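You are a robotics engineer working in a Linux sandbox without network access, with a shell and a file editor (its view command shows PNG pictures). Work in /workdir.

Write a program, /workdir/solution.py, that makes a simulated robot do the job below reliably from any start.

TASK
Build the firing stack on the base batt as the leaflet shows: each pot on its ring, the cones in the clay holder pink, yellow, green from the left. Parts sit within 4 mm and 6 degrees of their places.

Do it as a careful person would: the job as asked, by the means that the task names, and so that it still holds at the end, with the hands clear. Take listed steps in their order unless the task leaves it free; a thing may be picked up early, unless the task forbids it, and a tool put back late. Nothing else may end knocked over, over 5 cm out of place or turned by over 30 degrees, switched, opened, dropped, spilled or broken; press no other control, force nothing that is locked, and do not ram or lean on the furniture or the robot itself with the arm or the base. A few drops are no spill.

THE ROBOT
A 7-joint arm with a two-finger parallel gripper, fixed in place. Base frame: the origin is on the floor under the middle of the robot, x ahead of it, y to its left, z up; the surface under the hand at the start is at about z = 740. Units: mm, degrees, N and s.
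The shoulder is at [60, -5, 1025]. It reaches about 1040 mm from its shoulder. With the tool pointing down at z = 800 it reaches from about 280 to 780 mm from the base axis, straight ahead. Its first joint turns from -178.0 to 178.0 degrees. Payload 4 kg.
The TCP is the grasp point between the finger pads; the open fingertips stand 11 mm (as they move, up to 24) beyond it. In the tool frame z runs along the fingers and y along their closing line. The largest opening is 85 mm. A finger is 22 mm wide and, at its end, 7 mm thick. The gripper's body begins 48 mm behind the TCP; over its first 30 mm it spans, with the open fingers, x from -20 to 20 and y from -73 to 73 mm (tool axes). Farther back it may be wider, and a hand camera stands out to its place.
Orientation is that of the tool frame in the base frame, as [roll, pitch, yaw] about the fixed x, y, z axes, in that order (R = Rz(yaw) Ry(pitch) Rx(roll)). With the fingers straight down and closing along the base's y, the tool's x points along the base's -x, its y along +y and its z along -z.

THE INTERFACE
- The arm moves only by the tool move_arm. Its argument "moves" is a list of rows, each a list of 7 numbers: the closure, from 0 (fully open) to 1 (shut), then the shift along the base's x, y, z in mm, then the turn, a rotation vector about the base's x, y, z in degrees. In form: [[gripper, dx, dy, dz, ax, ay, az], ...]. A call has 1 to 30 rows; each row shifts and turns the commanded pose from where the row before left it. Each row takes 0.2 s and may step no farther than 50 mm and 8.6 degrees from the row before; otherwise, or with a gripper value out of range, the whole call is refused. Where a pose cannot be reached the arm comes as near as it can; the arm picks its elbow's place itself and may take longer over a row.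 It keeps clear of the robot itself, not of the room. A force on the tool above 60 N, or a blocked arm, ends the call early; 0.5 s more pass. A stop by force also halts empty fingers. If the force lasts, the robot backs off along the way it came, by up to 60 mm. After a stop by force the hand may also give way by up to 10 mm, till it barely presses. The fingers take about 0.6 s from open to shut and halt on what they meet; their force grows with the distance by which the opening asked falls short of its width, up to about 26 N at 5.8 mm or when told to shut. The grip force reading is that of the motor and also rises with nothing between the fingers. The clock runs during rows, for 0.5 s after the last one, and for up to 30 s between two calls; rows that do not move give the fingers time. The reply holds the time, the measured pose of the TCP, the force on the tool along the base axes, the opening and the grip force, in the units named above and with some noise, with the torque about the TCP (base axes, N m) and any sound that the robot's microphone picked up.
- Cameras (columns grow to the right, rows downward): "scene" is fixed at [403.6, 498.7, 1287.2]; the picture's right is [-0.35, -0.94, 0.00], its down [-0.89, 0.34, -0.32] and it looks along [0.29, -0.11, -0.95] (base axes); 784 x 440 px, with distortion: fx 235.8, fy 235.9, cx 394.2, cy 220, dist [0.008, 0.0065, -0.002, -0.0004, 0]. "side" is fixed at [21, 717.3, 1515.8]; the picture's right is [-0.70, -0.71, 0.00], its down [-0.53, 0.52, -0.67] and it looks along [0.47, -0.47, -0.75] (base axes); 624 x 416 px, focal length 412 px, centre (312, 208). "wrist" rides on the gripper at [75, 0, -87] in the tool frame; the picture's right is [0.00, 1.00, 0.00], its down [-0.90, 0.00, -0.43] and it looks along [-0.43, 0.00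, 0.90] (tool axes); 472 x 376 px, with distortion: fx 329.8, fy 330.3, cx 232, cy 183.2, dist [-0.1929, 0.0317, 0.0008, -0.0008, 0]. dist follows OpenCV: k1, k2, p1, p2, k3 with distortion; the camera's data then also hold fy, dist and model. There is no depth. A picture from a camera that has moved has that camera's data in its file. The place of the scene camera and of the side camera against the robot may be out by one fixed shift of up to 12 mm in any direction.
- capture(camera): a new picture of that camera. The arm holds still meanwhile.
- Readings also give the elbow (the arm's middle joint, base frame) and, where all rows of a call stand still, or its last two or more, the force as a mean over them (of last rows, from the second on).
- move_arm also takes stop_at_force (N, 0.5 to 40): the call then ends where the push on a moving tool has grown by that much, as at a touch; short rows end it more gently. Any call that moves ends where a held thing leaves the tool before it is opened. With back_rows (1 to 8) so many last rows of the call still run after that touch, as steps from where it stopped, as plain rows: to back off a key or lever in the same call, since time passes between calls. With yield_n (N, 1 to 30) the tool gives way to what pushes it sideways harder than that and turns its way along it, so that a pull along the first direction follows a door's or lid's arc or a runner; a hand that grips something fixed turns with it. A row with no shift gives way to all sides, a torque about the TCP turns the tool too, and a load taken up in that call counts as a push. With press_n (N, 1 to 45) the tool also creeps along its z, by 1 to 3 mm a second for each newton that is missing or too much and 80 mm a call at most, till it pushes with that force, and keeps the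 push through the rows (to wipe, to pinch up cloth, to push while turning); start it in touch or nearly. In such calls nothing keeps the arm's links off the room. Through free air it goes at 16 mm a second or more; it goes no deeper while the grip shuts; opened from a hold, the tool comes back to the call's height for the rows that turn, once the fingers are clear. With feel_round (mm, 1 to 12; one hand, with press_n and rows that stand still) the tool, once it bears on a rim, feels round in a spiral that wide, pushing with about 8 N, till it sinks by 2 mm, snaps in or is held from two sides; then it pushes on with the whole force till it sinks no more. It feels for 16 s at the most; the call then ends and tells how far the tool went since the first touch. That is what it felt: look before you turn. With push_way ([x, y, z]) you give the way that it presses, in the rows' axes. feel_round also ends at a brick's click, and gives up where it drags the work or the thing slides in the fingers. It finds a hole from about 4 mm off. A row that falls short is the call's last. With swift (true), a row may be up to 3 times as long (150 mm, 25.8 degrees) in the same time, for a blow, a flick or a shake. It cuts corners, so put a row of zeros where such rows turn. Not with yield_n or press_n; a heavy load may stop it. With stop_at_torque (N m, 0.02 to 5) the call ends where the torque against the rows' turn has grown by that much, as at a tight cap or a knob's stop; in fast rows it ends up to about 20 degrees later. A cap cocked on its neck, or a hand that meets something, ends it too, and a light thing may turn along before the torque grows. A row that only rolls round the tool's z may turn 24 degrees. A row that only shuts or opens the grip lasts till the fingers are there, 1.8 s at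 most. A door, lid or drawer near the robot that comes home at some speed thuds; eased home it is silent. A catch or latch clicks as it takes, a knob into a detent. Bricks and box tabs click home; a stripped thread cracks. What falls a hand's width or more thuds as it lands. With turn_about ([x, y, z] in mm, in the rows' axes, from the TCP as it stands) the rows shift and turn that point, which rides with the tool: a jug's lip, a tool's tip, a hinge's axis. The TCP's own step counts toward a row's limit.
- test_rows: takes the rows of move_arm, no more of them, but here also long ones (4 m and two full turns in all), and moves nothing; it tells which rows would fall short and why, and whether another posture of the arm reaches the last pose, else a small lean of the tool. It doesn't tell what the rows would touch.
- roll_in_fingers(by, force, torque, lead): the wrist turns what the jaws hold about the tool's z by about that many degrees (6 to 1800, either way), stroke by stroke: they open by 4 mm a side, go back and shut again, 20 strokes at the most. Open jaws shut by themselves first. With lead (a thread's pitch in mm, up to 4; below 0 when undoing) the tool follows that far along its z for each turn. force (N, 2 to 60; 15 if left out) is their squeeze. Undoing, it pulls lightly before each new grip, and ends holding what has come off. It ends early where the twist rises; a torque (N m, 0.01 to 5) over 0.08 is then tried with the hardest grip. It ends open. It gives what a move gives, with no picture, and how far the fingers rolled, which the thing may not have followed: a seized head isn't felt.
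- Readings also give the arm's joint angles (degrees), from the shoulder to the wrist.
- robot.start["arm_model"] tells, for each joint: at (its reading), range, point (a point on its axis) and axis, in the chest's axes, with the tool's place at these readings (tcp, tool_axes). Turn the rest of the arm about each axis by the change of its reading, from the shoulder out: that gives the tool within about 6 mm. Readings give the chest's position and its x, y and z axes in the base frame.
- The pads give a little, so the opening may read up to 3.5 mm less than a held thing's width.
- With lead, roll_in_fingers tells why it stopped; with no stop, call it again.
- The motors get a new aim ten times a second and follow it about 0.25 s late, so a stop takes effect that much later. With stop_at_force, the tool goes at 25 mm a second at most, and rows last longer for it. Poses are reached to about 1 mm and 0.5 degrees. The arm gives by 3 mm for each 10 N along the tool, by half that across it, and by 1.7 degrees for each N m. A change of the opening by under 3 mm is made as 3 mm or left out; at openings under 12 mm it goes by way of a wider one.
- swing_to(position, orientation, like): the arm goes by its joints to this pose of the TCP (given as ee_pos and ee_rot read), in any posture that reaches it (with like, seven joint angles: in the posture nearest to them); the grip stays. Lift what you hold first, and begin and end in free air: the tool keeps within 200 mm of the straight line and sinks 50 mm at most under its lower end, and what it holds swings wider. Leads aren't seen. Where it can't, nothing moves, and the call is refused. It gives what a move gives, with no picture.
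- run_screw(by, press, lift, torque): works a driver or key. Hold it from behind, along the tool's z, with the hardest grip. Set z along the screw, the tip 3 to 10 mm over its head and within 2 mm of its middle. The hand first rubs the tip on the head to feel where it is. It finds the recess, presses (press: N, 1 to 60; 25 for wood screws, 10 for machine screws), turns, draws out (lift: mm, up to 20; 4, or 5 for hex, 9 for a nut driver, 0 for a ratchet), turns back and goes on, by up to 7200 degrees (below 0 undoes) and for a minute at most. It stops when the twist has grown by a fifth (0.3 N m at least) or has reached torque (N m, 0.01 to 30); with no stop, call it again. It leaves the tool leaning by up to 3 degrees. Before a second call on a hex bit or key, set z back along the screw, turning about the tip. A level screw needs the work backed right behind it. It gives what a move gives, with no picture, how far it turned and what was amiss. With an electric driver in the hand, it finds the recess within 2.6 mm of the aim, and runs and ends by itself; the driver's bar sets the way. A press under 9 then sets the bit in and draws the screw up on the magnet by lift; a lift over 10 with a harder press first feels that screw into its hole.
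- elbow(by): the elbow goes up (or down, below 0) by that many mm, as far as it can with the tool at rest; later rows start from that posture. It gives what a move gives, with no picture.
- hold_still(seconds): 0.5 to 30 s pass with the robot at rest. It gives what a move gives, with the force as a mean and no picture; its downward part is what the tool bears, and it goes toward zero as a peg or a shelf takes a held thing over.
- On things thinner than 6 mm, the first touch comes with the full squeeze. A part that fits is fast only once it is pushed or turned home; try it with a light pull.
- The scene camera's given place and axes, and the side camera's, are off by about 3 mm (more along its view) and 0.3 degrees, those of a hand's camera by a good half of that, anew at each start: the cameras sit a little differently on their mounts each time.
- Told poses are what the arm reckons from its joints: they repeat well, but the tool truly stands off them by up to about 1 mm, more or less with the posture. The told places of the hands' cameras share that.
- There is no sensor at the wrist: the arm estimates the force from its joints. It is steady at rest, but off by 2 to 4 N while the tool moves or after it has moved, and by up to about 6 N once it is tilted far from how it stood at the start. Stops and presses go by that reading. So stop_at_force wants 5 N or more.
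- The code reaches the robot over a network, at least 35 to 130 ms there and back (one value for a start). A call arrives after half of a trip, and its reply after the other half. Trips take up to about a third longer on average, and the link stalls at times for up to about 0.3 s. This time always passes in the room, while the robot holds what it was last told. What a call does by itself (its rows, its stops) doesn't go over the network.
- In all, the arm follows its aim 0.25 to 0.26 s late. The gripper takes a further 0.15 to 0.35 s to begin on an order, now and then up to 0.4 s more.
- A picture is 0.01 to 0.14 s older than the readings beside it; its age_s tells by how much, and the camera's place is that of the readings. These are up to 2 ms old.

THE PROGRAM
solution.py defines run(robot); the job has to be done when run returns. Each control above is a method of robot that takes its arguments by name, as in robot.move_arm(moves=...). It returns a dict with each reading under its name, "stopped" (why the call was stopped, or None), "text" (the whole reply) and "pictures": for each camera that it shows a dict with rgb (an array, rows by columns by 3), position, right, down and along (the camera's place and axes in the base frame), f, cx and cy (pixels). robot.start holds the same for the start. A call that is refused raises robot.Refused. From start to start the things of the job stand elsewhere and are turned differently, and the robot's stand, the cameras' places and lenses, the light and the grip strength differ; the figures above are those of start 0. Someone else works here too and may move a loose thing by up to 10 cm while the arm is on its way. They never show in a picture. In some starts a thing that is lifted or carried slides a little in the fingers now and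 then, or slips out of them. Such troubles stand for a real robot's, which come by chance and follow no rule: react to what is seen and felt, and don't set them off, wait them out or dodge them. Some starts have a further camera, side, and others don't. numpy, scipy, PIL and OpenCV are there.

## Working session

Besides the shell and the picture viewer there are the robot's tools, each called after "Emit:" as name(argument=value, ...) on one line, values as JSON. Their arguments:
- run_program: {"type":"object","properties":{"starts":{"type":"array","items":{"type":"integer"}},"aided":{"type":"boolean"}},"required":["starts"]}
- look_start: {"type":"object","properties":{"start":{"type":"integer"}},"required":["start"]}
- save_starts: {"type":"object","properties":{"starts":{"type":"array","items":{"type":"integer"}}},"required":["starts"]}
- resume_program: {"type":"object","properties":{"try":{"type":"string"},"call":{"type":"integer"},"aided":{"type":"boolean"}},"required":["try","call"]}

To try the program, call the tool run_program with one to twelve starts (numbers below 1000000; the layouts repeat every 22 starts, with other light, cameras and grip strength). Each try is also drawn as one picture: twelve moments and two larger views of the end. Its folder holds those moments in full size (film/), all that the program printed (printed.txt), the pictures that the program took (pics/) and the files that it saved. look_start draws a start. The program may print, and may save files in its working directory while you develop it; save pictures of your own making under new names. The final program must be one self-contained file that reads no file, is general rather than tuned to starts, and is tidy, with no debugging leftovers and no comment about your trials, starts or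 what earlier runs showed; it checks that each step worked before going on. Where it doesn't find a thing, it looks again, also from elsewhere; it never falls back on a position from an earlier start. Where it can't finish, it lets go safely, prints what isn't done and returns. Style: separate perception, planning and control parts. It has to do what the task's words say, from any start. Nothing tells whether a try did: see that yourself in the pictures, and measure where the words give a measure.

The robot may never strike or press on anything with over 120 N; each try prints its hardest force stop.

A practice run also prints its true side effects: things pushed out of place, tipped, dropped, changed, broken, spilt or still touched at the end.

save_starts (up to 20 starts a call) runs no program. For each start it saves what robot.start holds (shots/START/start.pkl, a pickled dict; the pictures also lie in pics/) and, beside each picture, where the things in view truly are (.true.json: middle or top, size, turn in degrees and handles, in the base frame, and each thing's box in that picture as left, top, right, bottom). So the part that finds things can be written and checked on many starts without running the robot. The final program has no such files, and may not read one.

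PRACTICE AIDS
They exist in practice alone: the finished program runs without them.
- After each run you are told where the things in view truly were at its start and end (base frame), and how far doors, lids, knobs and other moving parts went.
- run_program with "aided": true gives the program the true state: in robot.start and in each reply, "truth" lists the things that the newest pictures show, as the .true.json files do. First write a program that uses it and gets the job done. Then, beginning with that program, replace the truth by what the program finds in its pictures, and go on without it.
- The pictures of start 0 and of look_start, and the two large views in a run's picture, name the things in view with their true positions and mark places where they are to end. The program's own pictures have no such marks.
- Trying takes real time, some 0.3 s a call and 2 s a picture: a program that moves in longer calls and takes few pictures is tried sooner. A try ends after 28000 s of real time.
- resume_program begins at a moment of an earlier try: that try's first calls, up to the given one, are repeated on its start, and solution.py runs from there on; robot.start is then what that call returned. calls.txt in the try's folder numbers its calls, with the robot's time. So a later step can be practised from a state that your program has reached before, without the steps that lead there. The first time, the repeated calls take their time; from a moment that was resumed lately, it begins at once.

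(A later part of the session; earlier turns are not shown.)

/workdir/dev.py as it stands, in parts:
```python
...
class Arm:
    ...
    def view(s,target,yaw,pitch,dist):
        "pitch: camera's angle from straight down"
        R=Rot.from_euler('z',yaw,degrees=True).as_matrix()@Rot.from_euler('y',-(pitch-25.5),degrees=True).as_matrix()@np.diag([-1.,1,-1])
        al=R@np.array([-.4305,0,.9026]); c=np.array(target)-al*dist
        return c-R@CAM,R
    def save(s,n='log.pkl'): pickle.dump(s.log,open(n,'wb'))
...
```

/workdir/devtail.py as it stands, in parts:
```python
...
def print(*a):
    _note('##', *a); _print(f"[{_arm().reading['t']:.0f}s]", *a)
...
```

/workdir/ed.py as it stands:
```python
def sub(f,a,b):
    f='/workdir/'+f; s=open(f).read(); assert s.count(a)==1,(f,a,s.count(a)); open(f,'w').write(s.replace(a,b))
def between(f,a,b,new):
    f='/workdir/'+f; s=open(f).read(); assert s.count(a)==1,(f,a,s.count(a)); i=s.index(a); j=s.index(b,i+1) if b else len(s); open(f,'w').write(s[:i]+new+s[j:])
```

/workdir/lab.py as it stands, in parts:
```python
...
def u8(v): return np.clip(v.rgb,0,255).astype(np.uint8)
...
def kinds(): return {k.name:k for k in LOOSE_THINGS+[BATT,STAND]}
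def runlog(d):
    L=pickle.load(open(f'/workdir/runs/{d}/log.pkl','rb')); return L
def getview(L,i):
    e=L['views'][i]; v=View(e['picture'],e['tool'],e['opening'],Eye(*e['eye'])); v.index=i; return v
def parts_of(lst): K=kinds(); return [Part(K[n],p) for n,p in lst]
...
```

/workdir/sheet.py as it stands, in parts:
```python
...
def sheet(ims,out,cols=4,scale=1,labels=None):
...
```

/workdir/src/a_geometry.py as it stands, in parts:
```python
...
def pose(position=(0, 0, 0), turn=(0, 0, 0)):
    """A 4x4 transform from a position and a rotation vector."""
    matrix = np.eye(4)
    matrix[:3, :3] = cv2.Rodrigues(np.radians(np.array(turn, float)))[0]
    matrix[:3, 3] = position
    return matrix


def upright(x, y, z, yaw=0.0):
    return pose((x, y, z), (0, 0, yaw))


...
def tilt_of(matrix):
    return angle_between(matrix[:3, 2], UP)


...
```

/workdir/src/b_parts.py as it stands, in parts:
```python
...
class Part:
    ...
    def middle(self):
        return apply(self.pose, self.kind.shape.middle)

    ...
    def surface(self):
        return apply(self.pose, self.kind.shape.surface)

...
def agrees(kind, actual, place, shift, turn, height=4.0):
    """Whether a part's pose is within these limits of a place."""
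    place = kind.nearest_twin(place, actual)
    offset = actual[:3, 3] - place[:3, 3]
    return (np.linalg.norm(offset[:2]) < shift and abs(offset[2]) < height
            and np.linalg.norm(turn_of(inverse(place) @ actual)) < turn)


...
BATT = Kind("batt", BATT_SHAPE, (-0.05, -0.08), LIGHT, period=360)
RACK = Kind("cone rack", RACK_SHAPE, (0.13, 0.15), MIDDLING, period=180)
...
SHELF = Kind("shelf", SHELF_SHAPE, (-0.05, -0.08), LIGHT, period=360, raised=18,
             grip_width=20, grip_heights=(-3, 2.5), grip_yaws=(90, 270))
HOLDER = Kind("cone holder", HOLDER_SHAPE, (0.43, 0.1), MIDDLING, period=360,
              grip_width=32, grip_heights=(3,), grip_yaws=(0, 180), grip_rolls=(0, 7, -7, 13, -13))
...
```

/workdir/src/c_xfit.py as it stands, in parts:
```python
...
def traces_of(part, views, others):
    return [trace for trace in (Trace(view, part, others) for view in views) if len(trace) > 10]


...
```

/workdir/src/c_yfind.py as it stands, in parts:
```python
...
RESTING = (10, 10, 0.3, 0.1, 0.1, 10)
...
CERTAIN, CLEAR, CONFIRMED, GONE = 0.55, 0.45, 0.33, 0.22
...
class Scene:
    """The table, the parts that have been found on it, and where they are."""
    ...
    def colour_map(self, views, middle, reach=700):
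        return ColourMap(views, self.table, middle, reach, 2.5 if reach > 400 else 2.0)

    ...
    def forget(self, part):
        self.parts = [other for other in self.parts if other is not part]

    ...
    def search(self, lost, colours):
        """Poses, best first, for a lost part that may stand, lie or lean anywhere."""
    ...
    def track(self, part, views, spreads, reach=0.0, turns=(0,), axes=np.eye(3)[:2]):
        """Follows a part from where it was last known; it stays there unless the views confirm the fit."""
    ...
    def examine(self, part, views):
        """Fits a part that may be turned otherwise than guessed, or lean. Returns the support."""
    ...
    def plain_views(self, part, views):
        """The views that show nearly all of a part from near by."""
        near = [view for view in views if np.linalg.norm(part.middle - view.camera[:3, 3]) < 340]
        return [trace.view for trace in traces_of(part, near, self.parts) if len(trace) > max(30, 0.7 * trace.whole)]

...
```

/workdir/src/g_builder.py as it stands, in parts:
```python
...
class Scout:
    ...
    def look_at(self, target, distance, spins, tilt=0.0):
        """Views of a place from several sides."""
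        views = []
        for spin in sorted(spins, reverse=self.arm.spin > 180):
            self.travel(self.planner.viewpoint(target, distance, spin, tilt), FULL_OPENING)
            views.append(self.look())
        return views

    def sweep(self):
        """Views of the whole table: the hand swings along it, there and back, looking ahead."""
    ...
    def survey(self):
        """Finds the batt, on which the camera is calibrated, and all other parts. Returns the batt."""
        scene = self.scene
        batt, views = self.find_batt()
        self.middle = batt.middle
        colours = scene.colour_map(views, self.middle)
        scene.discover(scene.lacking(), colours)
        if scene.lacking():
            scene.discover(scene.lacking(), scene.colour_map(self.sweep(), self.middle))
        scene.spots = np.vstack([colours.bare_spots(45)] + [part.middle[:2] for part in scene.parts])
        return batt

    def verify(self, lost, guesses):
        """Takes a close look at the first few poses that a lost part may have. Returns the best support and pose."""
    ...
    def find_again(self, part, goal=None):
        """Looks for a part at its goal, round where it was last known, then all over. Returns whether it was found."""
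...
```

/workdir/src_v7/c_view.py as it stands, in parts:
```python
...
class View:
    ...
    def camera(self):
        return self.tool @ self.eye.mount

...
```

```bash
cd /workdir; cat lab.py | head -80; cat t68.py; python3 t68.py 044_start132009 | cut -c1-400; sed -n 1,400p src/c_yfind.py
```

```text
import glob,pickle,time,sys
from sheet import sheet
for f in sorted(glob.glob('/workdir/src/*.py')): exec(compile(open(f).read(),f,'exec'))
np.set_printoptions(suppress=True,precision=2,linewidth=200)
SURVEYS={int(d.split('start')[1]):d for d in glob.glob('/workdir/runs/007_*')+glob.glob('/workdir/runs/009_*')}
def eepose(r): return pose(r['ee_pos'],Rotation.from_euler('xyz',r['ee_rot'],degrees=True).as_rotvec(degrees=True))
def load(s,mount=None):
    D=pickle.load(open(SURVEYS[s]+'/log.pkl','rb')); mount=mount or Eye(CAMERA_MOUNT)
    V=[(t,View(p,eepose(r),r['width'],mount)) for t,p,r in D['log']]
    S=Scene(); S.eye=mount; S.learn_table([v for t,v in V[:2]])
    return [v for t,v in V if t[0]=='survey'],[v for t,v in V if t[0]=='batt'],D['truth'],D['start']
def u8(v): return np.clip(v.rgb,0,255).astype(np.uint8)
from scipy.spatial import cKDTree
def kinds(): return {k.name:k for k in LOOSE_THINGS+[BATT,STAND]}
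def runlog(d):
    L=pickle.load(open(f'/workdir/runs/{d}/log.pkl','rb')); return L
def getview(L,i):
    e=L['views'][i]; v=View(e['picture'],e['tool'],e['opening'],Eye(*e['eye'])); v.index=i; return v
def parts_of(lst): K=kinds(); return [Part(K[n],p) for n,p in lst]
def overlay(v,parts,others=(),scale=3,crop=None,margin=15,dots=True):
    trs=[Trace(v,p,[o for o in others if o is not p]) for p in parts]; trs=[t.match(2) for t in trs if len(t)>0]
    if crop is None and trs:
        px=np.vstack([t.pixels for t in trs]); lo=np.maximum(px.min(0)-margin,0).astype(int); hi=np.minimum(px.max(0)+margin,PICTURE_SIZE).astype(int)
    elif crop is None or crop=='all': lo,hi=np.zeros(2,int),np.array(PICTURE_SIZE)
    else: lo,hi=np.array(crop[:2]),np.array(crop[2:])
    im=cv2.resize(u8(v)[lo[1]:hi[1],lo[0]:hi[0]],None,fx=scale,fy=scale,interpolation=cv2.INTER_CUBIC)
    for t in trs if dots else []:
        for p,w,q in zip(t.pixels,t.weights,t.targets):
            c=((p-lo+.5)*scale-.5)*16; cv2.circle(im,(int(c[0]),int(c[1])),int(max(12,scale*7)),(0,255,0) if w>.3 and np.linalg.norm(p-q)<.8 else (255,0,255),-1,cv2.LINE_AA,4)
    return im
def shapefit(make,items,P,reaches=(4,3,2,2,1.5),pose_sig=None):
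    """make(dict)->Shape; items: list of (view,group,pose,others); each group gets x,y(,z) offsets"""
    groups=sorted({g for v,g,T,o in items}); P=dict(P)
    for g in groups:
        for a,s in zip('xyz',pose_sig or (3,3,.4)): P[f'_{a}{g}']=(0,s)
    names=list(P); x0=np.array([P[k][0] for k in names],float); sig=np.array([P[k][1] for k in names],float); x=x0.copy()
    def place(x):
        d=dict(zip(names,x)); sh=make(d); return sh,[shifted(T,[d['_'+a+str(g)] for a in 'xyz']) for v,g,T,o in items]
    key=lambda S:np.c_[S[:,:3],S[:,3:6]*5,S[:,6:12]*2]
    def alls(sh,eye): return np.vstack([sh.fixed]+[l.limbs(eye) for l in sh.solids])
    for reach in reaches:
        sh,Ts=place(x); K=Kind('x',sh,(0,0),(0,0)); trs=[]
        for (v,g,T0,o),T in zip(items,Ts):
            t=Trace(v,Part(K,T),o)
            if len(t)<8: trs.append(None); continue
            t.match(reach); A=alls(sh,apply(inverse(T),v.camera[:3,3])); t.S=A[cKDTree(A[:,:3]).query(t.points)[1]]; trs.append(t)
        def res(x):
            sh,Ts=place(x); out=[]
            for t,T in zip(trs,Ts):
                if t is None: continue
                A=alls(sh,apply(inverse(T),t.view.camera[:3,3])); j=cKDTree(key(A)).query(key(t.S))[1]; p=A[j,:3]; p=p+A[j,3:6]*((t.S[:,:3]-p)*A[j,3:6]).sum(1)[:,None]
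                out.append(((t.view.project(apply(T,p))-t.targets)*t.normals).sum(1))
            return np.concatenate(out)
        r0=res(x); J=np.stack([(res(x+np.eye(len(x))[i]*.03)-r0)/.03 for i in range(len(x))],1); w0=np.concatenate([t.weights for t in trs if t]); d=np.zeros(len(x))
        for it in range(6):
            r=r0+J@d; c=reach*(1 if it==0 else .4); w=w0/(1+(r/c)**2)**2; A=J.T@(J*w[:,None])+np.diag(1/sig**2); d=-np.linalg.solve(A,J.T@(w*r0)+(x-x0)/sig**2)
        x=x+d
    r=r0+J@d; sd=np.sqrt(np.diag(np.linalg.inv(A)))
    print('rms',round(np.sqrt((w*r*r).sum()/w.sum()),3),'sup',round(np.mean(w0*np.exp(-r*r)),2),' '.join(f'{k}={a:.2f}({b:.2f})' for k,a,b in zip(names,x,sd) if k[0]!='_' or k[1]=='z'))
    return place(x)
from lab import *
L=runlog(sys.argv[1])
for k,m in enumerate(L['moves']):
    if 'press_n' in m['options']:
        for mm in L['moves'][k-2:k+1]:
            r=mm['reading']; T=mm['tool']; tip=apply(T,(0,0,finger_reach(r['width'])))
            print(round(r['t'],1),mm['options'],'tip',tip.round(1),'target',mm['target'][:3,3].round(1),'at',T[:3,3].round(1),'lean',round(180-tilt_of(T)),'F',r['ft_force'],r['stopped'] and r['stopped'][:30],'w',r['width'])
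        print([l for l in m['reading']['text'].split('\n') if ':' not in l or 'press' in l][:3])
150.2 {} tip [ 288.2 -496.2  780.8] target [ 288.2 -496.5  806.3] at [ 288.3 -496.3  805.3] lean 0 F [1.3, 0.1, 1.1] None w 7.9
152.6 {'stop_at_force': 6.0} tip [ 288.7 -497.1  769.7] target [ 288.2 -496.5  793.3] at [ 288.7 -497.1  794.2] lean 0 F [1.5, -0.1, 3.7] None w 8.6
157.1 {'press_n': 6.0, 'push_way': [0, 0, -1]} tip [ 334.6 -528.8  759.7] target [ 333.8 -529.1  793.6] at [ 334.5 -528.9  784.2] lean 0 F [0.0, -1.2, 3.3] None w 12.2
[]
322.7 {} tip [ 236.8 -636.2  757.3] target [ 236.5 -636.7  782. ] at [ 236.8 -636.2  781.7] lean 0 F [0.8, -0.1, 0.9] None w 7.2
325.3 {'stop_at_force': 6.0} tip [ 237.  -636.8  747.4] target [ 236.5 -636.7  769. ] at [ 237.  -636.7  771.9] lean 0 F [1.1, 0.3, 5.2] None w 7.9
330.5 {'press_n': 6.0, 'push_way': [0, 0, -1]} tip [ 137.7 -648.5  740.2] target [ 138.1 -648.2  769.8] at [ 137.7 -648.4  764.7] lean 0 F [4.0, -0.5, 4.8] None w 7.6
[]
# ======================================================================================
# Perception: finding and following parts
# ======================================================================================

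# How far a fit may shift (x, y, z) and turn (about x, y, z) a part, as standard deviations.
RESTING = (10, 10, 0.3, 0.1, 0.1, 10)
ASKEW = (10, 10, 6, 8, 8, 10)
SETTLED = (1.5, 1.5, 0.3, 0.05, 0.05, 1.5)
GRIPPED = (2, 2, 0.2, 0.7, 0.7, 5)
IN_HAND = (1, 1, 0.6, 1.5, 1.5, 3)
KNOCKED = (4, 4, 4, 6, 6, 6)
SET_DOWN = (3, 3, 1.5, 1, 1, 5)

# The share of a part's edges that a picture shows where the part is, and where it is not.
CERTAIN, CLEAR, CONFIRMED, GONE = 0.55, 0.45, 0.33, 0.22

# By a part's symmetry: the turn after which its patch of colour repeats, and the turns that its edges then decide.
SEARCH_TURNS = {0: (0, [0]), 120: (0, range(0, 120, 15)), 180: (180, [-3, 0, 3]),
                360: (180, [-3, 0, 3, 177, 180, 183]), "fallen": (180, range(0, 360, 6))}
LEANINGS = [np.zeros(3)] + [lean * heading(yaw) for lean in (15, 30, 45) for yaw in range(0, 360, 1800 // (lean + 25))]


def section(shape, attitude, height, ticks):
    """Which cells of a level grid lie inside the shape at this height."""
    cells = np.stack(np.meshgrid(ticks, ticks, [height]), -1)[:, :, 0]
    return shape.gap(apply(inverse(attitude), cells)) < 0


class ColourMap:
    """Pictures laid over a level grid, to find where a colour fills a part's volume."""

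    def __init__(self, views, table, middle, reach, cell):
        self.views, self.cell = views, cell
        self.corner, self.size = np.array(middle[:2]) - reach, int(2 * reach / cell)
        self.bare = self.depth(self.layer([view.wood for view in views], table) > 0.5)
        self.on_table = self.depth(self.depth(self.bare < 10) < 140) > 115

    def depth(self, cells):
        """How far inside the marked area each cell lies."""
        return np.minimum(cv2.distanceTransform(cells.astype(np.uint8), cv2.DIST_L2, 3), self.size) * self.cell

    def layer(self, images, height):
        """The mean, over each cell, of what the images show at this height."""
        total, count = np.zeros((2, self.size, self.size), np.float32)
        grid = np.array([[self.cell, 0, self.corner[0]], [0, self.cell, self.corner[1]], [0, 0, height], [0, 0, 1]])
        flags = cv2.INTER_LINEAR | cv2.WARP_INVERSE_MAP
        for view, image in zip(self.views, images):
            mapping = view.lens @ inverse(view.camera)[:3] @ grid
            total += cv2.warpPerspective(image * view.free, mapping, total.shape, flags=flags)
            count += cv2.warpPerspective(view.free, mapping, total.shape, flags=flags)
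        return total / (count + 0.01)

    def bare_spots(self, radius):
        """The middles of patches of bare table."""
        return self.corner + np.argwhere(self.bare[::10, ::10] > radius)[:, ::-1] * 10 * self.cell

    def candidates(self, kind, attitude, floor, period):
        """The likeliest poses, with their scores, of a part that rests in this attitude at this height."""
        shape = kind.shape
        surface = apply(attitude, shape.surface)
        half = int((np.linalg.norm(surface[:, :2], axis=1).max() + 12) / self.cell)
        ticks = np.arange(-half, half + 1) * self.cell
        heights = np.arange(surface[:, 2].max() - 0.5, surface[:, 2].min(), -2.0)
        areas = np.array([section(shape, attitude, height, ticks).sum() for height in heights])
        heights = heights[np.argmax(areas > 0.3 * areas.max())::9][:3]
        images = [view.likeness(kind) for view in self.views]
        layers = [self.layer(images, floor + height) for height in heights]
        yaws = np.arange(0, period, np.clip(500 / half / self.cell, 4, 30)) if period else np.zeros(1)
        best, best_yaw = np.zeros((2, self.size, self.size), np.float32)
        for yaw in yaws:
            sections = [section(shape, upright(0, 0, 0, yaw) @ attitude, height, ticks) for height in heights]
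            distance = self.depth(~sections[0])
            surround = (distance > 4) & (distance < 12)
            score = np.mean([cv2.filter2D(layer, -1, inside / np.float32(max(inside.sum(), 1)))
                             for layer, inside in zip(layers, sections)], axis=0)
            score -= cv2.filter2D(layers[0], -1, surround / np.float32(surround.sum()))
            best_yaw[score > best] = yaw
            best = np.maximum(best, score * self.on_table)
        while best.max() > 0.08:
            row, column = np.unravel_index(best.argmax(), best.shape)
            x, y = self.corner + np.array([column, row]) * self.cell
            yield float(best[row, column]), upright(x, y, floor, best_yaw[row, column]) @ attitude
            cv2.circle(best, (int(column), int(row)), int(max(0.7 * shape.radius, 16) / self.cell), 0, -1)


def best_views(views, part, count=4):
    """The views that show most of a part from nearest by."""
    points = part.surface[::7]
    worth = [view.shows(view.project(points)).mean() ** 2 / np.linalg.norm(view.camera[:3, 3] - part.middle)
             for view in views]
    return [views[i] for i in np.argsort(worth)[::-1][:count] if worth[i] > 0.25 * max(worth)]


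def overlap(part, other):
    """Whether a part would lie in another or in its stand, or would swallow it."""
    points = apply(part.pose, part.kind.shape.core)
    if other.kind.raised:
        points[:, 2] = np.maximum(points[:, 2], other.middle[2])
    swallowed = part.kind.shape.solids[0].gap(apply(inverse(part.pose) @ other.pose, other.kind.shape.core)) < 0
    return np.mean(other.gap(points) < 0) > 0.1 or swallowed.mean() > 0.5


class Scene:
    """The table, the parts that have been found on it, and where they are."""

    def __init__(self):
        self.eye = Eye(CAMERA_MOUNT)
        self.table = TABLE_HEIGHT
        self.parts = []
        self.spots = []  # where the table is bare, or will be once the parts are stacked

    def learn_table(self, view):
        """Takes the warmest colour that fills a good part of any view for that of the table."""
        self.eye.table_warmth = max(self.eye.table_warmth, float(np.percentile(view.warmth[view.free > 0], 80)))

    def colour_map(self, views, middle, reach=700):
        return ColourMap(views, self.table, middle, reach, 2.5 if reach > 400 else 2.0)

    def lacking(self):
        kinds = list(LOOSE_THINGS)
        for part in self.parts:
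            if part.kind in kinds:
                kinds.remove(part.kind)
        return kinds

    def forget(self, part):
        self.parts = [other for other in self.parts if other is not part]

    def has_room(self, part, ignored=None):
        if part.surface[:, 2].min() < self.table - 5:
            return False
        return not any(overlap(part, other) for other in self.parts if other is not ignored)

    def guesses(self, kind, colours, count, floor, tilt=0, plate=None):
        """Parts that may rest at this height and tilt, each with measures of how well colour and edges agree."""
        period, turns = SEARCH_TURNS["fallen" if tilt % 180 else kind.period]
        reach, found = 4 + kind.shape.radius / 15 + (6 if tilt else 0), []
        for colour, guess in colours.candidates(kind, kind.resting(tilt), floor, period):
            part = Part(kind, guess)
            borne = plate is None or plate.gap(np.append(part.middle[:2], floor)) < 13
            views = best_views(colours.views, part) if borne and self.has_room(part) else []
            if views:
                slide_search(part, views, self.parts, reach, turns)
                found.append((colour, refine([part], views, self.parts, RESTING), part))
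            if len(found) == count:
                break
        return found

    def plates(self, views):
        """What may be the batt, likeliest first."""
        colours = self.colour_map(views, np.mean([view.tool[:3, 3] for view in views], 0))
        guesses = sorted(self.guesses(BATT, colours, 6, self.table), key=lambda guess: -guess[0] * guess[1])
        return [part for _, _, part in guesses[:3]]

    def adopt_batt(self, plate, views):
        """Calibrates the camera on a plate. Returns the batt, unless a shelf explains the views better."""
        rivals = [Part(kind, plate.pose @ upright(0, 0, 0, turn)) for kind in (BATT, SHELF) for turn in (0, 180)]
        best = max(rivals, key=lambda rival: calibrate(rival, views, self.eye))
        if calibrate(best, views, self.eye) < CERTAIN:
            self.eye.mount, self.eye.zoom = CAMERA_MOUNT, 1.0
        elif best.kind is BATT:
            self.parts, self.table = [best], best.pose[2, 3]
            return best
        return None

    def discover(self, kinds, colours):
        """Adds one upright part for each of these kinds that the pictures show, and the stand under a shelf."""
        for kind in dict.fromkeys(kinds):
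            wanted = kinds.count(kind)
            guesses = self.guesses(kind, colours, wanted + 4, self.table + kind.raised)
            for colour, support, part in sorted(guesses, key=lambda guess: -guess[0] * guess[1]):
                if wanted and colour * support > 0.12 and self.has_room(part):
                    self.parts.append(part)
                    if kind is SHELF:
                        self.parts.append(Part(STAND, shifted(part.pose, -kind.raised * UP)))
                    wanted -= 1

    def floors(self, kind):
        """The heights at which a part may have come to rest, each with the plate that would have to bear it."""
        if kind is SHELF:
            top = max(part.surface[:, 2].max() for part in self.parts)
            return [(height, None) for height in np.arange(self.table, top + 1, kind.raised)]
        return [(self.table, None)] + [(plate.pose[2, 3] + plate.kind.shape.solids[0].z[-1], plate)
                                       for plate in self.parts if plate.kind in (BATT, SHELF)]

    def tipped_off(self, shelf, views):
        """Fits, with their supports, of a shelf that has tipped off the stack and leans against it."""
        outward = shelf.middle - next(part for part in self.parts if part.kind is BATT).middle
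        azimuth = np.degrees(np.arctan2(outward[1], outward[0]))
        for lean, swerve, out, aside in itertools.product((22, 44), (-30, 0, 30), (0, 35, 70), (-20, 20)):
            shift = out * heading(azimuth) + aside * heading(azimuth + 90)
            probe = Part(SHELF, turned(shelf.pose, shelf.middle, lean * heading(azimuth + swerve + 90)))
            probe.pose = shifted(probe.pose, shift + (self.table - probe.surface[:, 2].min()) * UP)
            slide_search(probe, views, self.parts, 14, (-8, 0, 8))
            yield refine([probe], views, self.parts, ASKEW, wide_reaches(SHELF_SHAPE)), probe

    def search(self, lost, colours):
        """Poses, best first, for a lost part that may stand, lie or lean anywhere."""
        kind, found = lost.kind, []
        for (floor, plate), tilt in itertools.product(self.floors(kind), (0, *kind.tips)):
            for colour, support, part in self.guesses(kind, colours, 2 if plate else 7, floor, tilt, plate):
                if colour * support > 0.05:
                    nearness = 1 / (1 + np.linalg.norm((part.middle - lost.middle)[:2]) / 400)
                    found.append((np.sqrt(colour) * support * nearness, part))
        if kind is SHELF:
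            views = best_views(colours.views, Part(kind, upright(*lost.middle[:2], self.table)), 3)
            found += [fit for fit in self.tipped_off(lost, views or colours.views) if fit[0] > CLEAR]
        distinct = []
        for _, part in sorted(found, key=lambda entry: -entry[0]):
            alike = [other.middle for other in distinct if other.fallen == part.fallen]
            if all(np.linalg.norm(part.middle - middle) > 0.4 * kind.shape.radius for middle in alike):
                distinct.append(part)
        return [part.pose for part in distinct]

    def track(self, part, views, spreads, reach=0.0, turns=(0,), axes=np.eye(3)[:2]):
        """Follows a part from where it was last known; it stays there unless the views confirm the fit."""
        others = [other for other in self.parts if other is not part]
        best = Part(part.kind, part.pose)
        support = refine([best], views, others, spreads)
        if reach:
            searched = Part(part.kind, part.pose)
            slide_search(searched, views, others, reach, turns, axes)
            rival = refine([searched], views, others, spreads)
            if rival > support + 0.02:
                best, support = searched, rival
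        if support > CONFIRMED:
            part.pose = best.pose
        return support

    def track_held(self, part, view, narrowing):
        """Follows a part in the fingers, where it may have slid down, swung about their closing line or twisted.

        A cone tapers, so it cannot have slid farther than the narrowing of the grip allows.
        """
        pads, line = apply(view.tool, (0, 0, finger_reach(30) - 5)), view.tool[:3, 1]
        down, origin, cone = unit(line * line[2] - UP), part.pose, part.kind in CONES
        slides = np.arange(0, np.clip(5 * narrowing + 0.5, 0.5, 7) if cone else 22, 1.5)
        ways = list(itertools.product(slides, range(-24, 25, 2)))
        oddness, others = 0.004 * np.abs(ways).sum(1), [other for other in self.parts if other is not part]
        best = (refine([part], [view], others, IN_HAND), part.pose)
        for twist in (0, 10, -10, 20, -20) if cone else (0,):
            part.pose = origin @ upright(0, 0, 0, twist)
            traces = traces_of(part, [view], others)
            if not traces or best[0] > 0.65:
                break
            poses = np.array([turned(shifted(part.pose, slide * down), pads, swing * line) for slide, swing in ways])
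            for way in np.argsort(oddness / 2 - traces[0].contrasts(poses) / len(traces[0]))[:4]:
                part.pose = poses[way]
                support = refine([part], [view], others, IN_HAND) - oddness[way] - 0.002 * abs(twist)
                best = max(best, (support, part.pose), key=lambda fit: fit[0])
        part.pose = best[1] if best[0] > CONFIRMED else origin
        if best[0] <= CONFIRMED and not cone:
            self.track(part, [view], KNOCKED, 14, range(-24, 25, 6), view.tool[:3, [2, 0]].T)
        return best[0]

    def examine(self, part, views):
        """Fits a part that may be turned otherwise than guessed, or lean. Returns the support."""
        others = [other for other in self.parts if other is not part]
        weight, starts = part.weight, [part.pose]
        if part.fallen or part.kind.period == 360:
            starts.append(turned(part.pose, weight, 180 * UP))
        if part.fallen and 180 in part.kind.tips:
            starts += [upright(*weight[:2], part.surface[:, 2].min()) @ part.kind.resting(tilt) for tilt in (0, 180)]
        turns = range(-45, 61, 15) if part.kind in CONES and not part.fallen else range(-10, 11, 5)
        best = (0.0, part.pose)
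        for lean, start in itertools.product(LEANINGS, starts):
            if lean.any() and best[0] > CERTAIN:
                break
            probe = Part(part.kind, turned(start, weight, lean))
            slide_search(probe, views, others, 14, turns if part.kind.period or part.fallen or lean.any() else (0,))
            fits = [] if lean.any() else [(refine([probe], views, others, RESTING), probe.pose)]
            support = refine([probe], views, others, ASKEW, wide_reaches(part.kind.shape))
            fits += [(support - (0.15 if lean.any() else 0.1), probe.pose)] if self.has_room(probe, part) else []
            best = max([best, *fits], key=lambda fit: fit[0])
        support, part.pose = best
        return support if self.has_colour(part, views) else 0.0

    def track_together(self, group, views):
        """Follows a part on the table and all that it bears. Returns False if the views show that they are gone."""
        foot = group[0].pose
        for part in group:
            part.pose = upright(*foot[:2, 3], self.table, yaw_of(foot)) @ inverse(foot) @ part.pose
        if sum(len(trace) for part in group for trace in traces_of(part, views, self.parts)) < 150:
            return True
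        before = [part.pose for part in group]
        support = refine(group, views, self.parts, SETTLED, (5, 3, 2, 1.5))
        if support < CONFIRMED:
            for part, earlier in zip(group, before):
                part.pose = earlier
        return support > GONE

    def has_colour(self, part, views):
        return any(trace.tinted() > 0.25 for trace in traces_of(part, views, self.parts))

    def plain_views(self, part, views):
        """The views that show nearly all of a part from near by."""
        near = [view for view in views if np.linalg.norm(part.middle - view.camera[:3, 3]) < 340]
        return [trace.view for trace in traces_of(part, near, self.parts) if len(trace) > max(30, 0.7 * trace.whole)]

    def is_gone(self, part, view):
        """Whether the view should show the part plainly, and does not."""
        return bool(self.plain_views(part, [view])) and self.track(part, [view], RESTING, 4) < GONE
```

```bash
cd /workdir; cat sheet.py; python3 - <<'E'
from lab import *
from PIL import Image
ims=[]
L=runlog('044_start1102')
for i in (94,96,97,99,100,124): 
    v=getview(L,i); ims.append(u8(v)); print(i,L['views'][i]['t'],[(t['name'],t['middle']) for t in L['views'][i]['truth'] if ('short' in t['name'] or 'vase' in t['name']) and abs(t['middle'][0]-420)<40] if isinstance(L['views'][i]['truth'],list) else type(L['views'][i]['truth']))
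L=runlog('044_start1104')
for i in (67,70,72,73,75,76): ims.append(u8(getview(L,i)))
Image.fromarray(np.vstack([np.hstack(ims[k:k+3]) for k in range(0,12,3)])).save('v/a.png')
E
sed -n '/DROP vase/,/was not found/p' runs/044_start1102/notes.txt | cut -c1-170;  sed -n '/DROP green/,/was not found/p' runs/044_start1104/notes.txt | cut -c1-170
```

```text
import cv2,numpy as np,pickle,sys
def sheet(ims,out,cols=4,scale=1,labels=None):
    ims=[cv2.resize(np.ascontiguousarray(i),None,fx=scale,fy=scale,interpolation=cv2.INTER_CUBIC if scale>1 else cv2.INTER_AREA) for i in ims]
    h=max(i.shape[0] for i in ims); w=max(i.shape[1] for i in ims)
    ims=[cv2.copyMakeBorder(i,0,h-i.shape[0],0,w-i.shape[1],0) for i in ims]
    if labels:
        for i,l in zip(ims,labels): cv2.putText(i,str(l),(4,16),0,.5,(0,0,0),3); cv2.putText(i,str(l),(4,16),0,.5,(255,255,255),1)
    while len(ims)%cols: ims.append(np.zeros_like(ims[0]))
    cv2.imwrite(out,np.vstack([np.hstack(ims[i:i+cols]) for i in range(0,len(ims),cols)])[:,:,::-1])
 462.2 v89  DROP vase row 8/15 z 852 to go 89
 467.6 v89  ## Setback: the vase was dropped.
 467.6 v89  verify vase s0.00  
 477.2 v92  search vase [('(383 -415 765)', 90), ('(427 -421 765)', 90)] [9s cpu]
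 492.1 v94  examine vase s0.67 (398.0 -431.4 764.9) tilt 90 
 492.1 v94  verify vase s0.67 (423.6 -452.3 764.9) tilt 90 yaw -129 
 492.1 v94  find_again True vase (423.6 -452.3 764.9) tilt 90 [9s cpu]
 499.9 v96    stack ok s0.75 d (-0.1 -0.1 0.1) (-0.0 -0.0 0.0)
 499.9 v96    track inspect green cone ok s0.91 d (-0.2 0.2 0.0) (0.4 0.3 0.2)
 499.9 v96    INSP True green cone (0.7 0.4 0.3)(-0.5 -0.0 -0.9)
 499.9 v96    track inspect pink cone ok s0.80 d (-0.8 0.1 0.2) (0.6 1.0 1.9)
 499.9 v96    INSP True pink cone (0.7 0.1 0.6)(0.4 0.2 0.5)
 499.9 v96    track inspect cone holder ok s0.80 d (-0.0 0.2 -0.3) (0.5 -0.1 -0.1)
 499.9 v96    INSP True holder (-0.4 -0.3 0.4)(0.3 0.1 0.3)
 499.9 v96  inspect open 2 
 508.9 v97    track approach vase ok s0.54 d (-0.0 0.2 0.1) (0.0 0.0 0.1)
 513.8 v97    move STOP stopped in row 9: the force on the tool changed  left (0.2 0.8 -5.2) F (-1.7 1.6 0.0) w 34.0 
 520.0 v97  slide vase (441.6 -416.7 764.9) F (-0.8 -0.3 -2.0) 
 520.0 v97  SLID vase from (423.6 -452.1 765.0) to (441.6 -416.7 764.9) turn (-0.0 -0.0 39.9) open 34.0 cost 15.3
 520.0 v97  verify vase s0.00  
 529.2 v100 search vase [] [7s cpu]
 529.2 v100 verify vase s0.00  
 559.9 v108 search vase [('(420 -442 765)', 90)] [13s cpu]
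 579.1 v110 examine vase s0.26 (431.1 -410.5 764.7) tilt 90 [10s cpu]
 579.1 v110 verify vase s0.26 (415.6 -439.6 764.7) tilt 90 yaw 152 [10s cpu]
 579.1 v110 find_again False vase (441.6 -416.7 764.9) tilt 90 [30s cpu]
 579.1 v110 ## Setback: the vase was not found.
 260.6 v58  DROP green cone row 2/8 z 835 to go 133
 265.7 v58  ## Setback: the green cone was dropped.
 265.7 v58  verify green cone s0.00  
 274.5 v61  search green cone [('(545 353 740)', 0), ('(564 357 746)', 94), ('(555 347 746)', 94)] 
 283.9 v63  examine green cone s0.27 (560.6 356.6 767.4) tilt 49 [6s cpu]
 296.2 v65  examine green cone s0.25 (564.7 344.3 744.2) tilt 94 [9s cpu]
 310.6 v67  examine green cone s0.62 (565.8 351.9 757.4) tilt 91 
 310.6 v67  verify green cone s0.62 (539.3 363.6 758.1) tilt 91 yaw 66 [20s cpu]
 310.6 v67  find_again True green cone (539.3 363.6 758.1) tilt 91 [24s cpu]
 322.0 v69    stack ok s0.72 d (-0.3 -0.1 -0.5) (0.0 -0.0 0.0)
 322.0 v69    track inspect pink cone ok s0.73 d (-0.1 -0.1 -0.1) (-0.1 0.2 0.1)
 322.0 v69    INSP True pink cone (0.2 -0.2 1.2)(0.3 0.3 -0.6)
 322.0 v69    track inspect cone holder ok s0.75 d (-0.1 0.1 0.1) (0.4 0.3 -0.1)
 322.0 v69    INSP True holder (0.2 1.0 0.2)(0.6 0.0 -0.3)
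 322.0 v69  inspect open 3 
 330.4 v70    track approach green cone ok s0.79 d (0.0 -0.0 0.0) (0.0 -0.0 -0.0)
 341.5 v70  slide green cone (522.0 376.5 758.1) F (0.7 0.9 0.6) 
 341.5 v70  SLID green cone from (539.3 363.6 758.1) to (522.0 376.5 758.1) turn (-0.0 0.0 0.0) open 7.600000000000001 cost 0.0
 341.5 v70  verify green cone s0.00  
 350.3 v73  search green cone [] 
 350.3 v73  verify green cone s0.00  
 385.5 v85  search green cone [('(551 368 740)', 0), ('(838 -18 746)', 94)] [9s cpu]
 401.4 v87  examine green cone s0.32 (545.6 369.4 771.1) tilt 28 [7s cpu]
 415.7 v89  examine green cone s0.13 (842.4 -49.3 744.1) tilt 94 
 415.7 v89  verify green cone s0.32 (558.6 365.2 745.5) tilt 28 yaw 95 [13s cpu]
 415.7 v89  find_again False green cone (522.0 376.5 758.1) tilt 91 [24s cpu]
 415.7 v89  ## Setback: the green cone was not found.Traceback (most recent call last):
  File "<stdin>", line 6, in <module>
KeyError: 'middle'
```

View /workdir/v/a.png

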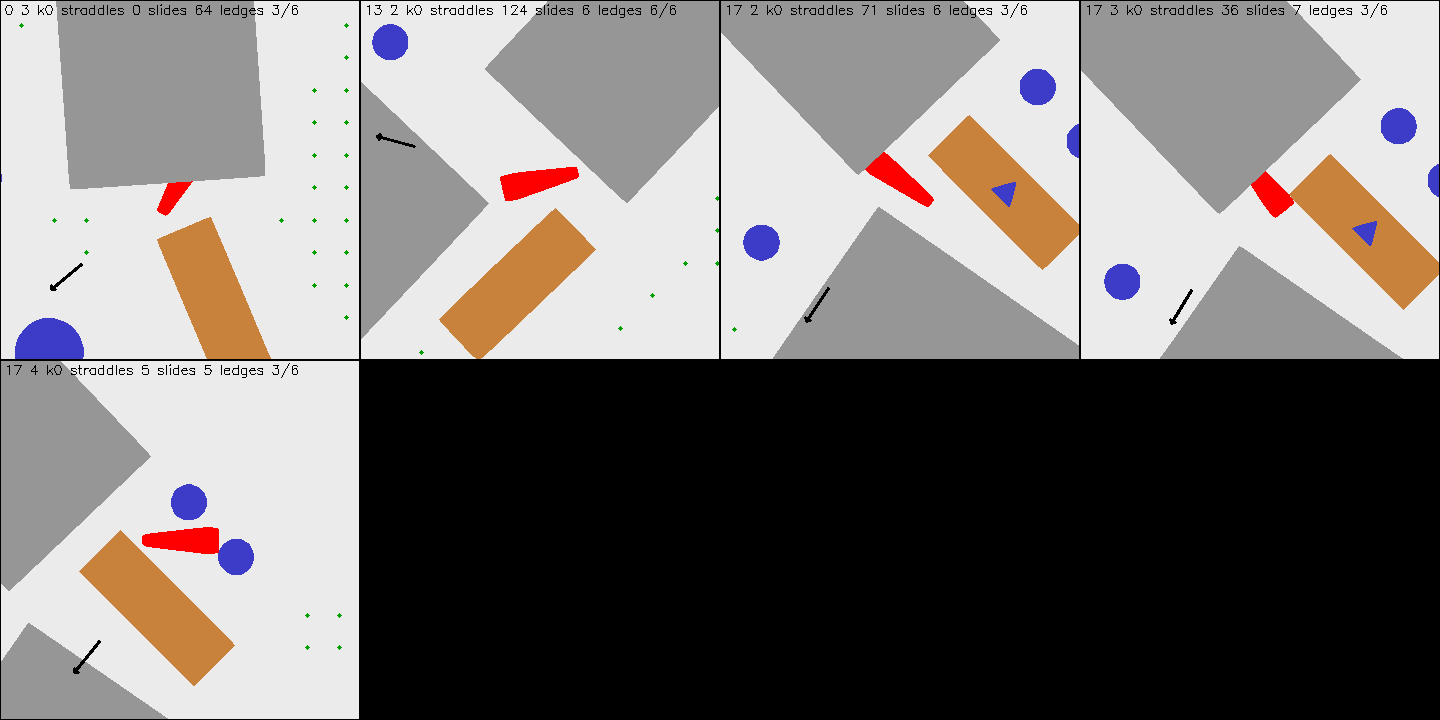

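```bash
cd /workdir; python3 - <<'E'
from lab import *
ims=[];lab=[]
L=runlog('044_start1102')
for i in (94,96,97,99,100,110): ims.append(u8(getview(L,i))); lab.append(f'1102 v{i}')
print([(n,p[:3,3].round()) for n,p in L['views'][100]['parts'] if 'short' in n])
L=runlog('044_start1104')
for i in (67,70,72,73,86,87): ims.append(u8(getview(L,i))); lab.append(f'1104 v{i}')
sheet(ims,'v/a.png',3,1,lab)
E
```

```text
[('short prop', array([ 491., -191.,  740.])), ('short prop', array([ 270., -442.,  740.])), ('short prop', array([ 409., -417.,  740.]))]
```

View /workdir/v/a.png

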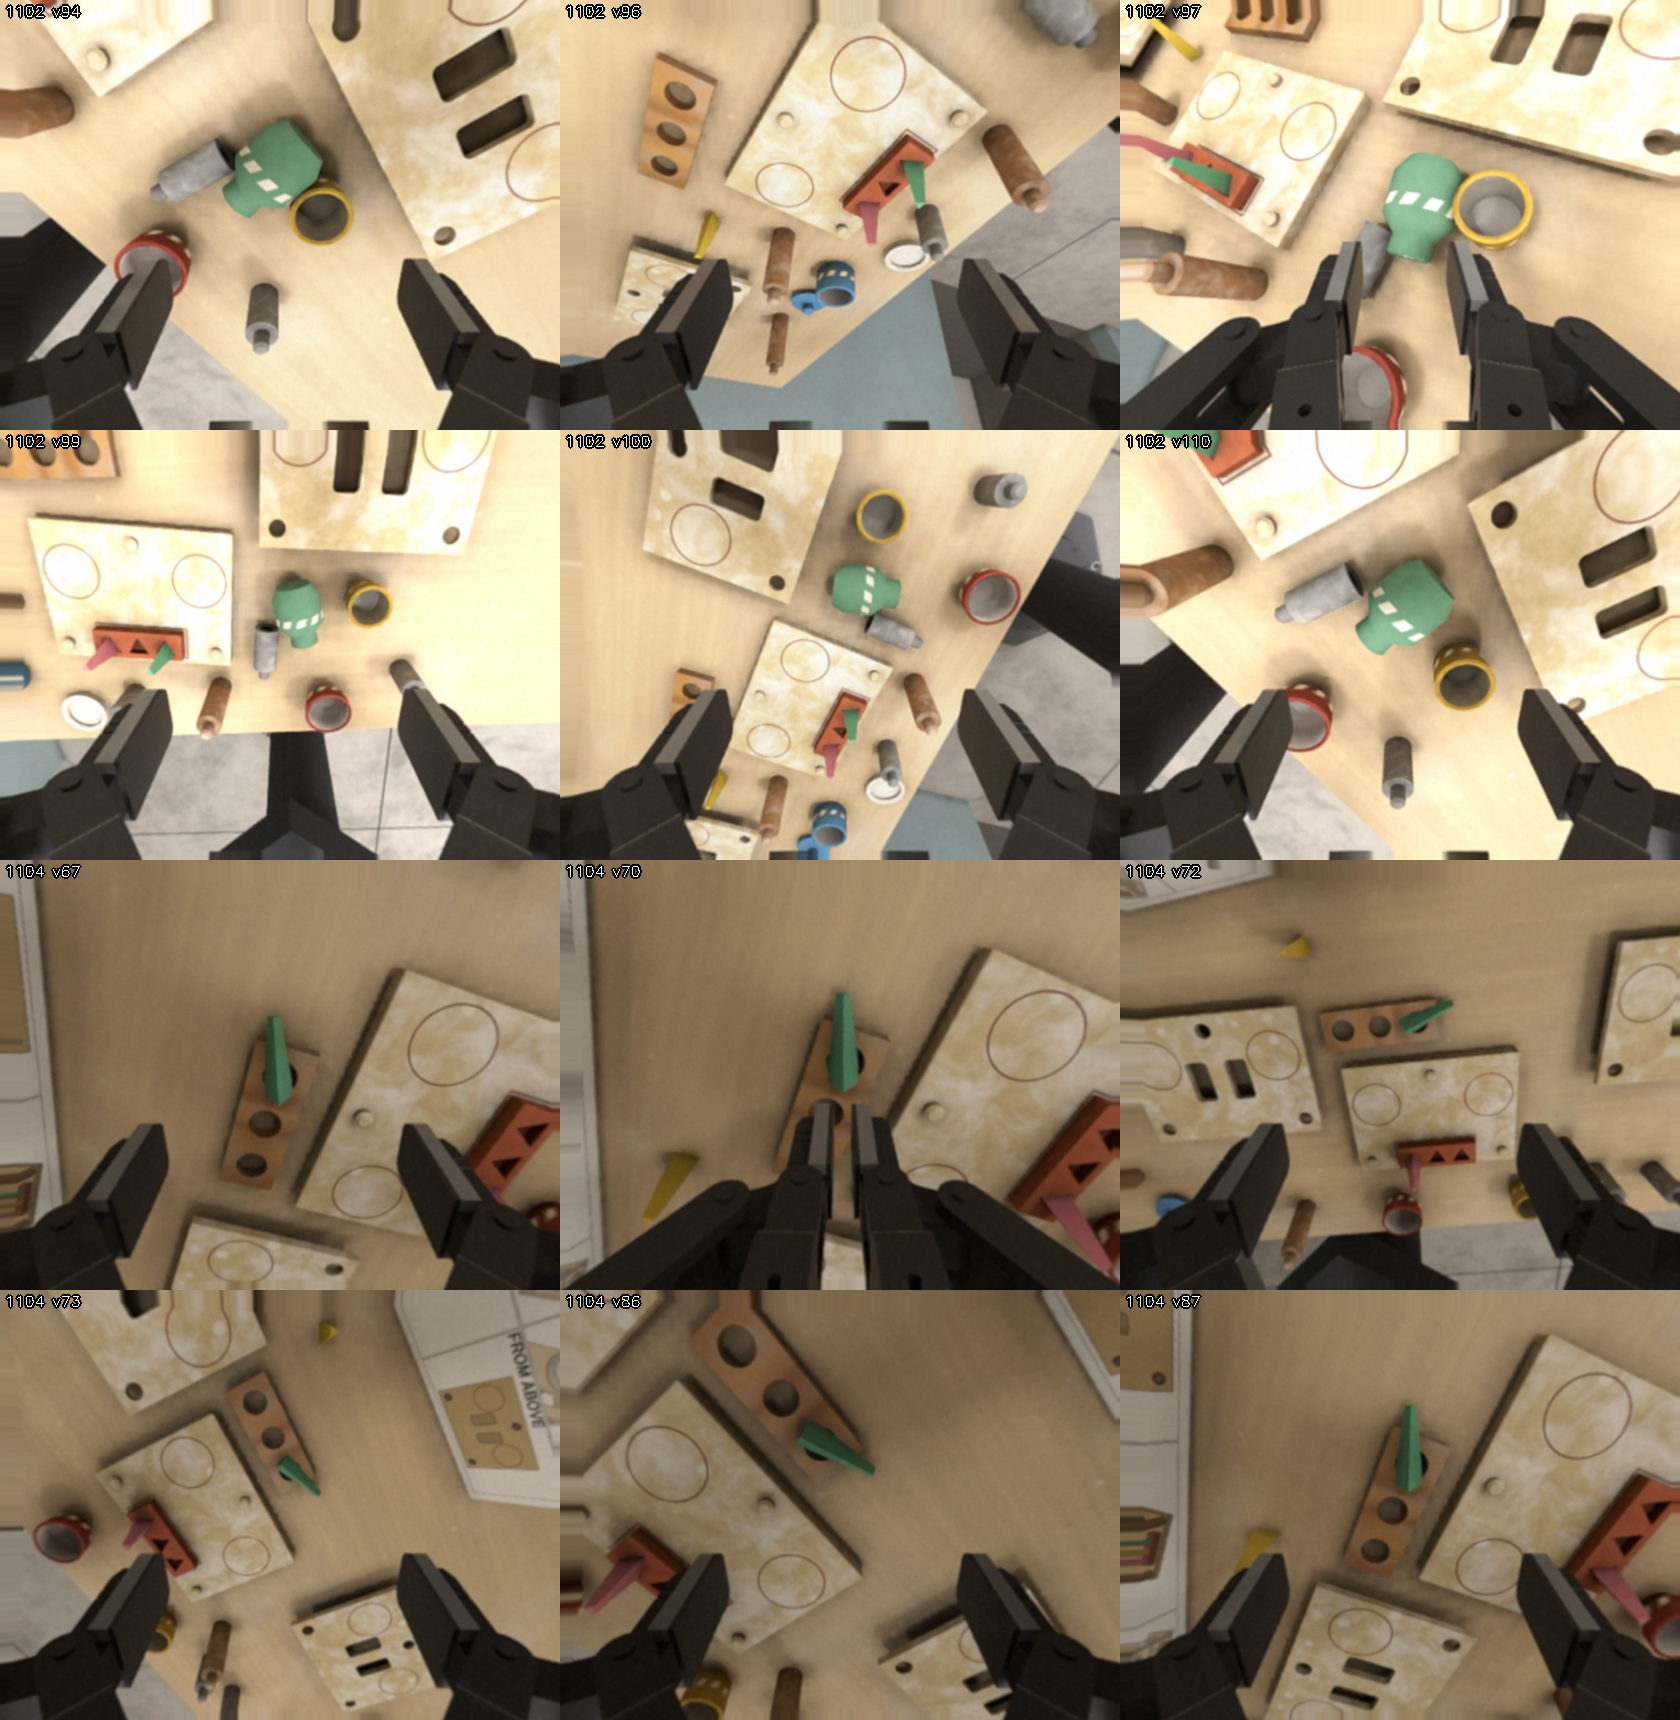

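```bash
cd /workdir; cat > t73.py <<'E'
from lab import *
import os,collections
out=[]
ds=sorted(glob.glob('runs/03[3-9]_*')+glob.glob('runs/04[0124]_*'))
for d in ds[int(sys.argv[1])::2]:
    if not os.path.exists(d+'/log.pkl'): continue
    txt=open(d+'/notes.txt').read()
    if 'search' not in txt: continue
    L=runlog(d[5:]); V=L['views']; seen=0
    for l in txt.split('\n'):
        if ' search ' not in l: continue
        i=int(l.split()[1][1:])
        if V[i]['by']!='look_at' or seen>3: continue
        seen+=1
        views=[getview(L,k) for k in (i-2,i-1,i)]
        S=Scene(); S.parts=parts_of(V[i]['parts']); S.table=S.parts[0].pose[2,3]
        for p in S.parts:
            if not p.kind.tips or p.surface[:,2].min()>S.table+5: continue
            near=[v for v in views if np.linalg.norm(p.middle-v.camera[:3,3])<450]
            pl=[t.view for t in traces_of(p,near,S.parts) if len(t)>max(30,.7*t.whole)]
            if not pl: continue
            p0=p.pose; s=S.track(p,pl,RESTING,4); p.pose=p0
            out.append(s)
            if s<.4: print(d[5:],'v',i,p.kind.name,p.middle.round(),'n',len(pl),'s',round(s,2),flush=True)
print(len(out),np.percentile(out,[1,5,10,25,50]))
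E
(python3 t73.py 0 > a.txt 2>&1 & python3 t73.py 1 > b.txt 2>&1; wait); cat a.txt b.txt
```

```text
177 [0.57 0.65 0.7  0.8  0.85]
044_start1102 v 92 short prop [ 409. -417.  773.] n 3 s 0.23
192 [0.56 0.66 0.71 0.78 0.83]
```

```bash
cd /workdir; python3 - <<'E'
from ed import *
sub('src/c_yfind.py',"for plate in self.parts if plate.kind in (BATT, SHELF)]","for plate in self.parts if plate.kind in (BATT, SHELF, RACK, HOLDER)]")
between('src/c_yfind.py','    def plain_views(self, part, views):',None,'''    def plain_views(self, part, views, within=340):
        """The views that show nearly all of a part from near by."""
        near = [view for view in views if np.linalg.norm(part.middle - view.camera[:3, 3]) < within]
        return [trace.view for trace in traces_of(part, near, self.parts) if len(trace) > max(30, 0.7 * trace.whole)]

    def is_gone(self, part, view):
        """Whether the view should show the part plainly, and does not."""
        return bool(self.plain_views(part, [view])) and self.track(part, [view], RESTING, 4) < GONE

    def drop_toppled(self, views):
        """Forgets the parts on the table that these wide views show to be knocked away. Returns them."""
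        shown = {part: self.plain_views(part, views, 450) for part in self.parts
                 if part.kind.tips and part.surface[:, 2].min() < self.table + 5}
        toppled = [part for part, plain in shown.items() if plain and self.track(part, plain, RESTING, 4) < CONFIRMED]
        self.parts = [part for part in self.parts if part not in toppled]
        return toppled
''')
between('src/g_builder.py','        scene = self.scene\n        scene.forget(part)\n        spot =','\n\n# ====','''        scene, toppled = self.scene, []
        scene.forget(part)
        spot = np.append(part.pose[:2, 3], scene.table)
        near_goal = goal is not None and agrees(part.kind, part.pose, goal, 10, 20, height=50)
        support, found = self.verify(part, [goal] if near_goal else [])
        if support < CERTAIN:
            views = self.look_at(spot, 370, (110, 180, 250))
            toppled = scene.drop_toppled(views)
            guesses = scene.search(part, scene.colour_map(views, spot, 280))
            support, found = max((support, found), self.verify(part, guesses), key=lambda fit: fit[0])
        if support < CONFIRMED:
            support, found = self.verify(part, scene.search(part, scene.colour_map(self.sweep(), self.middle)))
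        if support > CONFIRMED:
            part.pose = found
            scene.parts.append(part)
        for other in toppled:
            self.find_again(other)
        return support > CONFIRMED
''')
E
./build.sh; cat > t74.py <<'E'
from lab import *
def go(d,i,name,spot,later):
    L=runlog(d); V=L['views']; views=[getview(L,k) for k in (i-2,i-1,i)]
    S=Scene(); S.parts=parts_of(V[i]['parts']); S.table=S.parts[0].pose[2,3]; t=time.time()
    print(d,'toppled',[(p.kind.name) for p in S.drop_toppled(views)])
    lost=Part(kinds()[name],upright(*spot,S.table)); G=S.search(lost,S.colour_map(views,np.append(spot,S.table),280))
    print([(g[:3,3].round(),round(tilt_of(g))) for g in G],round(time.time()-t))
    for g in G[:3]:
        p=Part(lost.kind,g); s=S.examine(p,[getview(L,k) for k in later] if later else views); print('  ',round(s,2),p.pose[:3,3].round(1),round(tilt_of(p.pose)))
go('044_start1104',73,'green cone',(522,376),(86,87))
go('044_start1104',61,'green cone',(560,350),(66,67))
go('044_start1102',92,'vase',(450,-400),(93,94))
go('044_start1102',100,'vase',(441,-416),(109,110))
E
python3 t74.py; grep -m3 "search pink" runs/043_start132009/notes.txt
```

```text
2133 lines
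044_start1104 toppled []
[(array([522., 375., 759.]), 94), (array([533., 375., 752.]), 0), (array([559., 368., 739.]), 0), (array([567., 360., 753.]), 0)] 3
   0.75 [522.2 375.  758.7] 94
   0.28 [533.6 393.2 761.8] 51
   0.29 [560.9 350.3 742.8] 34
044_start1104 toppled []
[(array([539., 364., 759.]), 94), (array([545., 352., 740.]), 0), (array([546., 351., 753.]), 0), (array([560., 352., 753.]), 0), (array([564., 357., 746.]), 94)] 5
   0.73 [539.6 363.6 759. ] 94
   0.28 [558.3 350.8 739.9] 0
   0.28 [559.3 352.1 752.5] 0
044_start1102 toppled ['short prop']
[(array([ 422., -453.,  764.]), 90), (array([ 422., -418.,  764.]), 90), (array([ 411., -442.,  739.]), 0), (array([ 392., -426.,  739.]), 0)] 10
   0.66 [ 423.6 -452.4  766.2] 90
   0.29 [ 391.7 -455.6  764.1] 90
   0.27 [ 403.4 -438.   739.2] 0
044_start1102 toppled ['short prop']
[(array([ 445., -433.,  764.]), 90), (array([ 400., -404.,  764.]), 90), (array([ 431., -423.,  739.]), 0), (array([ 432., -443.,  764.]), 90), (array([ 411., -409.,  739.]), 0)] 9
   0.66 [ 445.  -433.8  766. ] 90
   0.66 [ 445.  -433.8  766.1] 90
   0.18 [ 428.4 -418.3  739.3] 0
 285.1 v32  search pink cone [] 
 318.5 v42  search pink cone [('(340 -430 762)', 94), ('(100 -937 740)', 0), ('(77 -1001 746)', 94)] [7s cpu]
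 349.8 v47  search pink cone [] 
```

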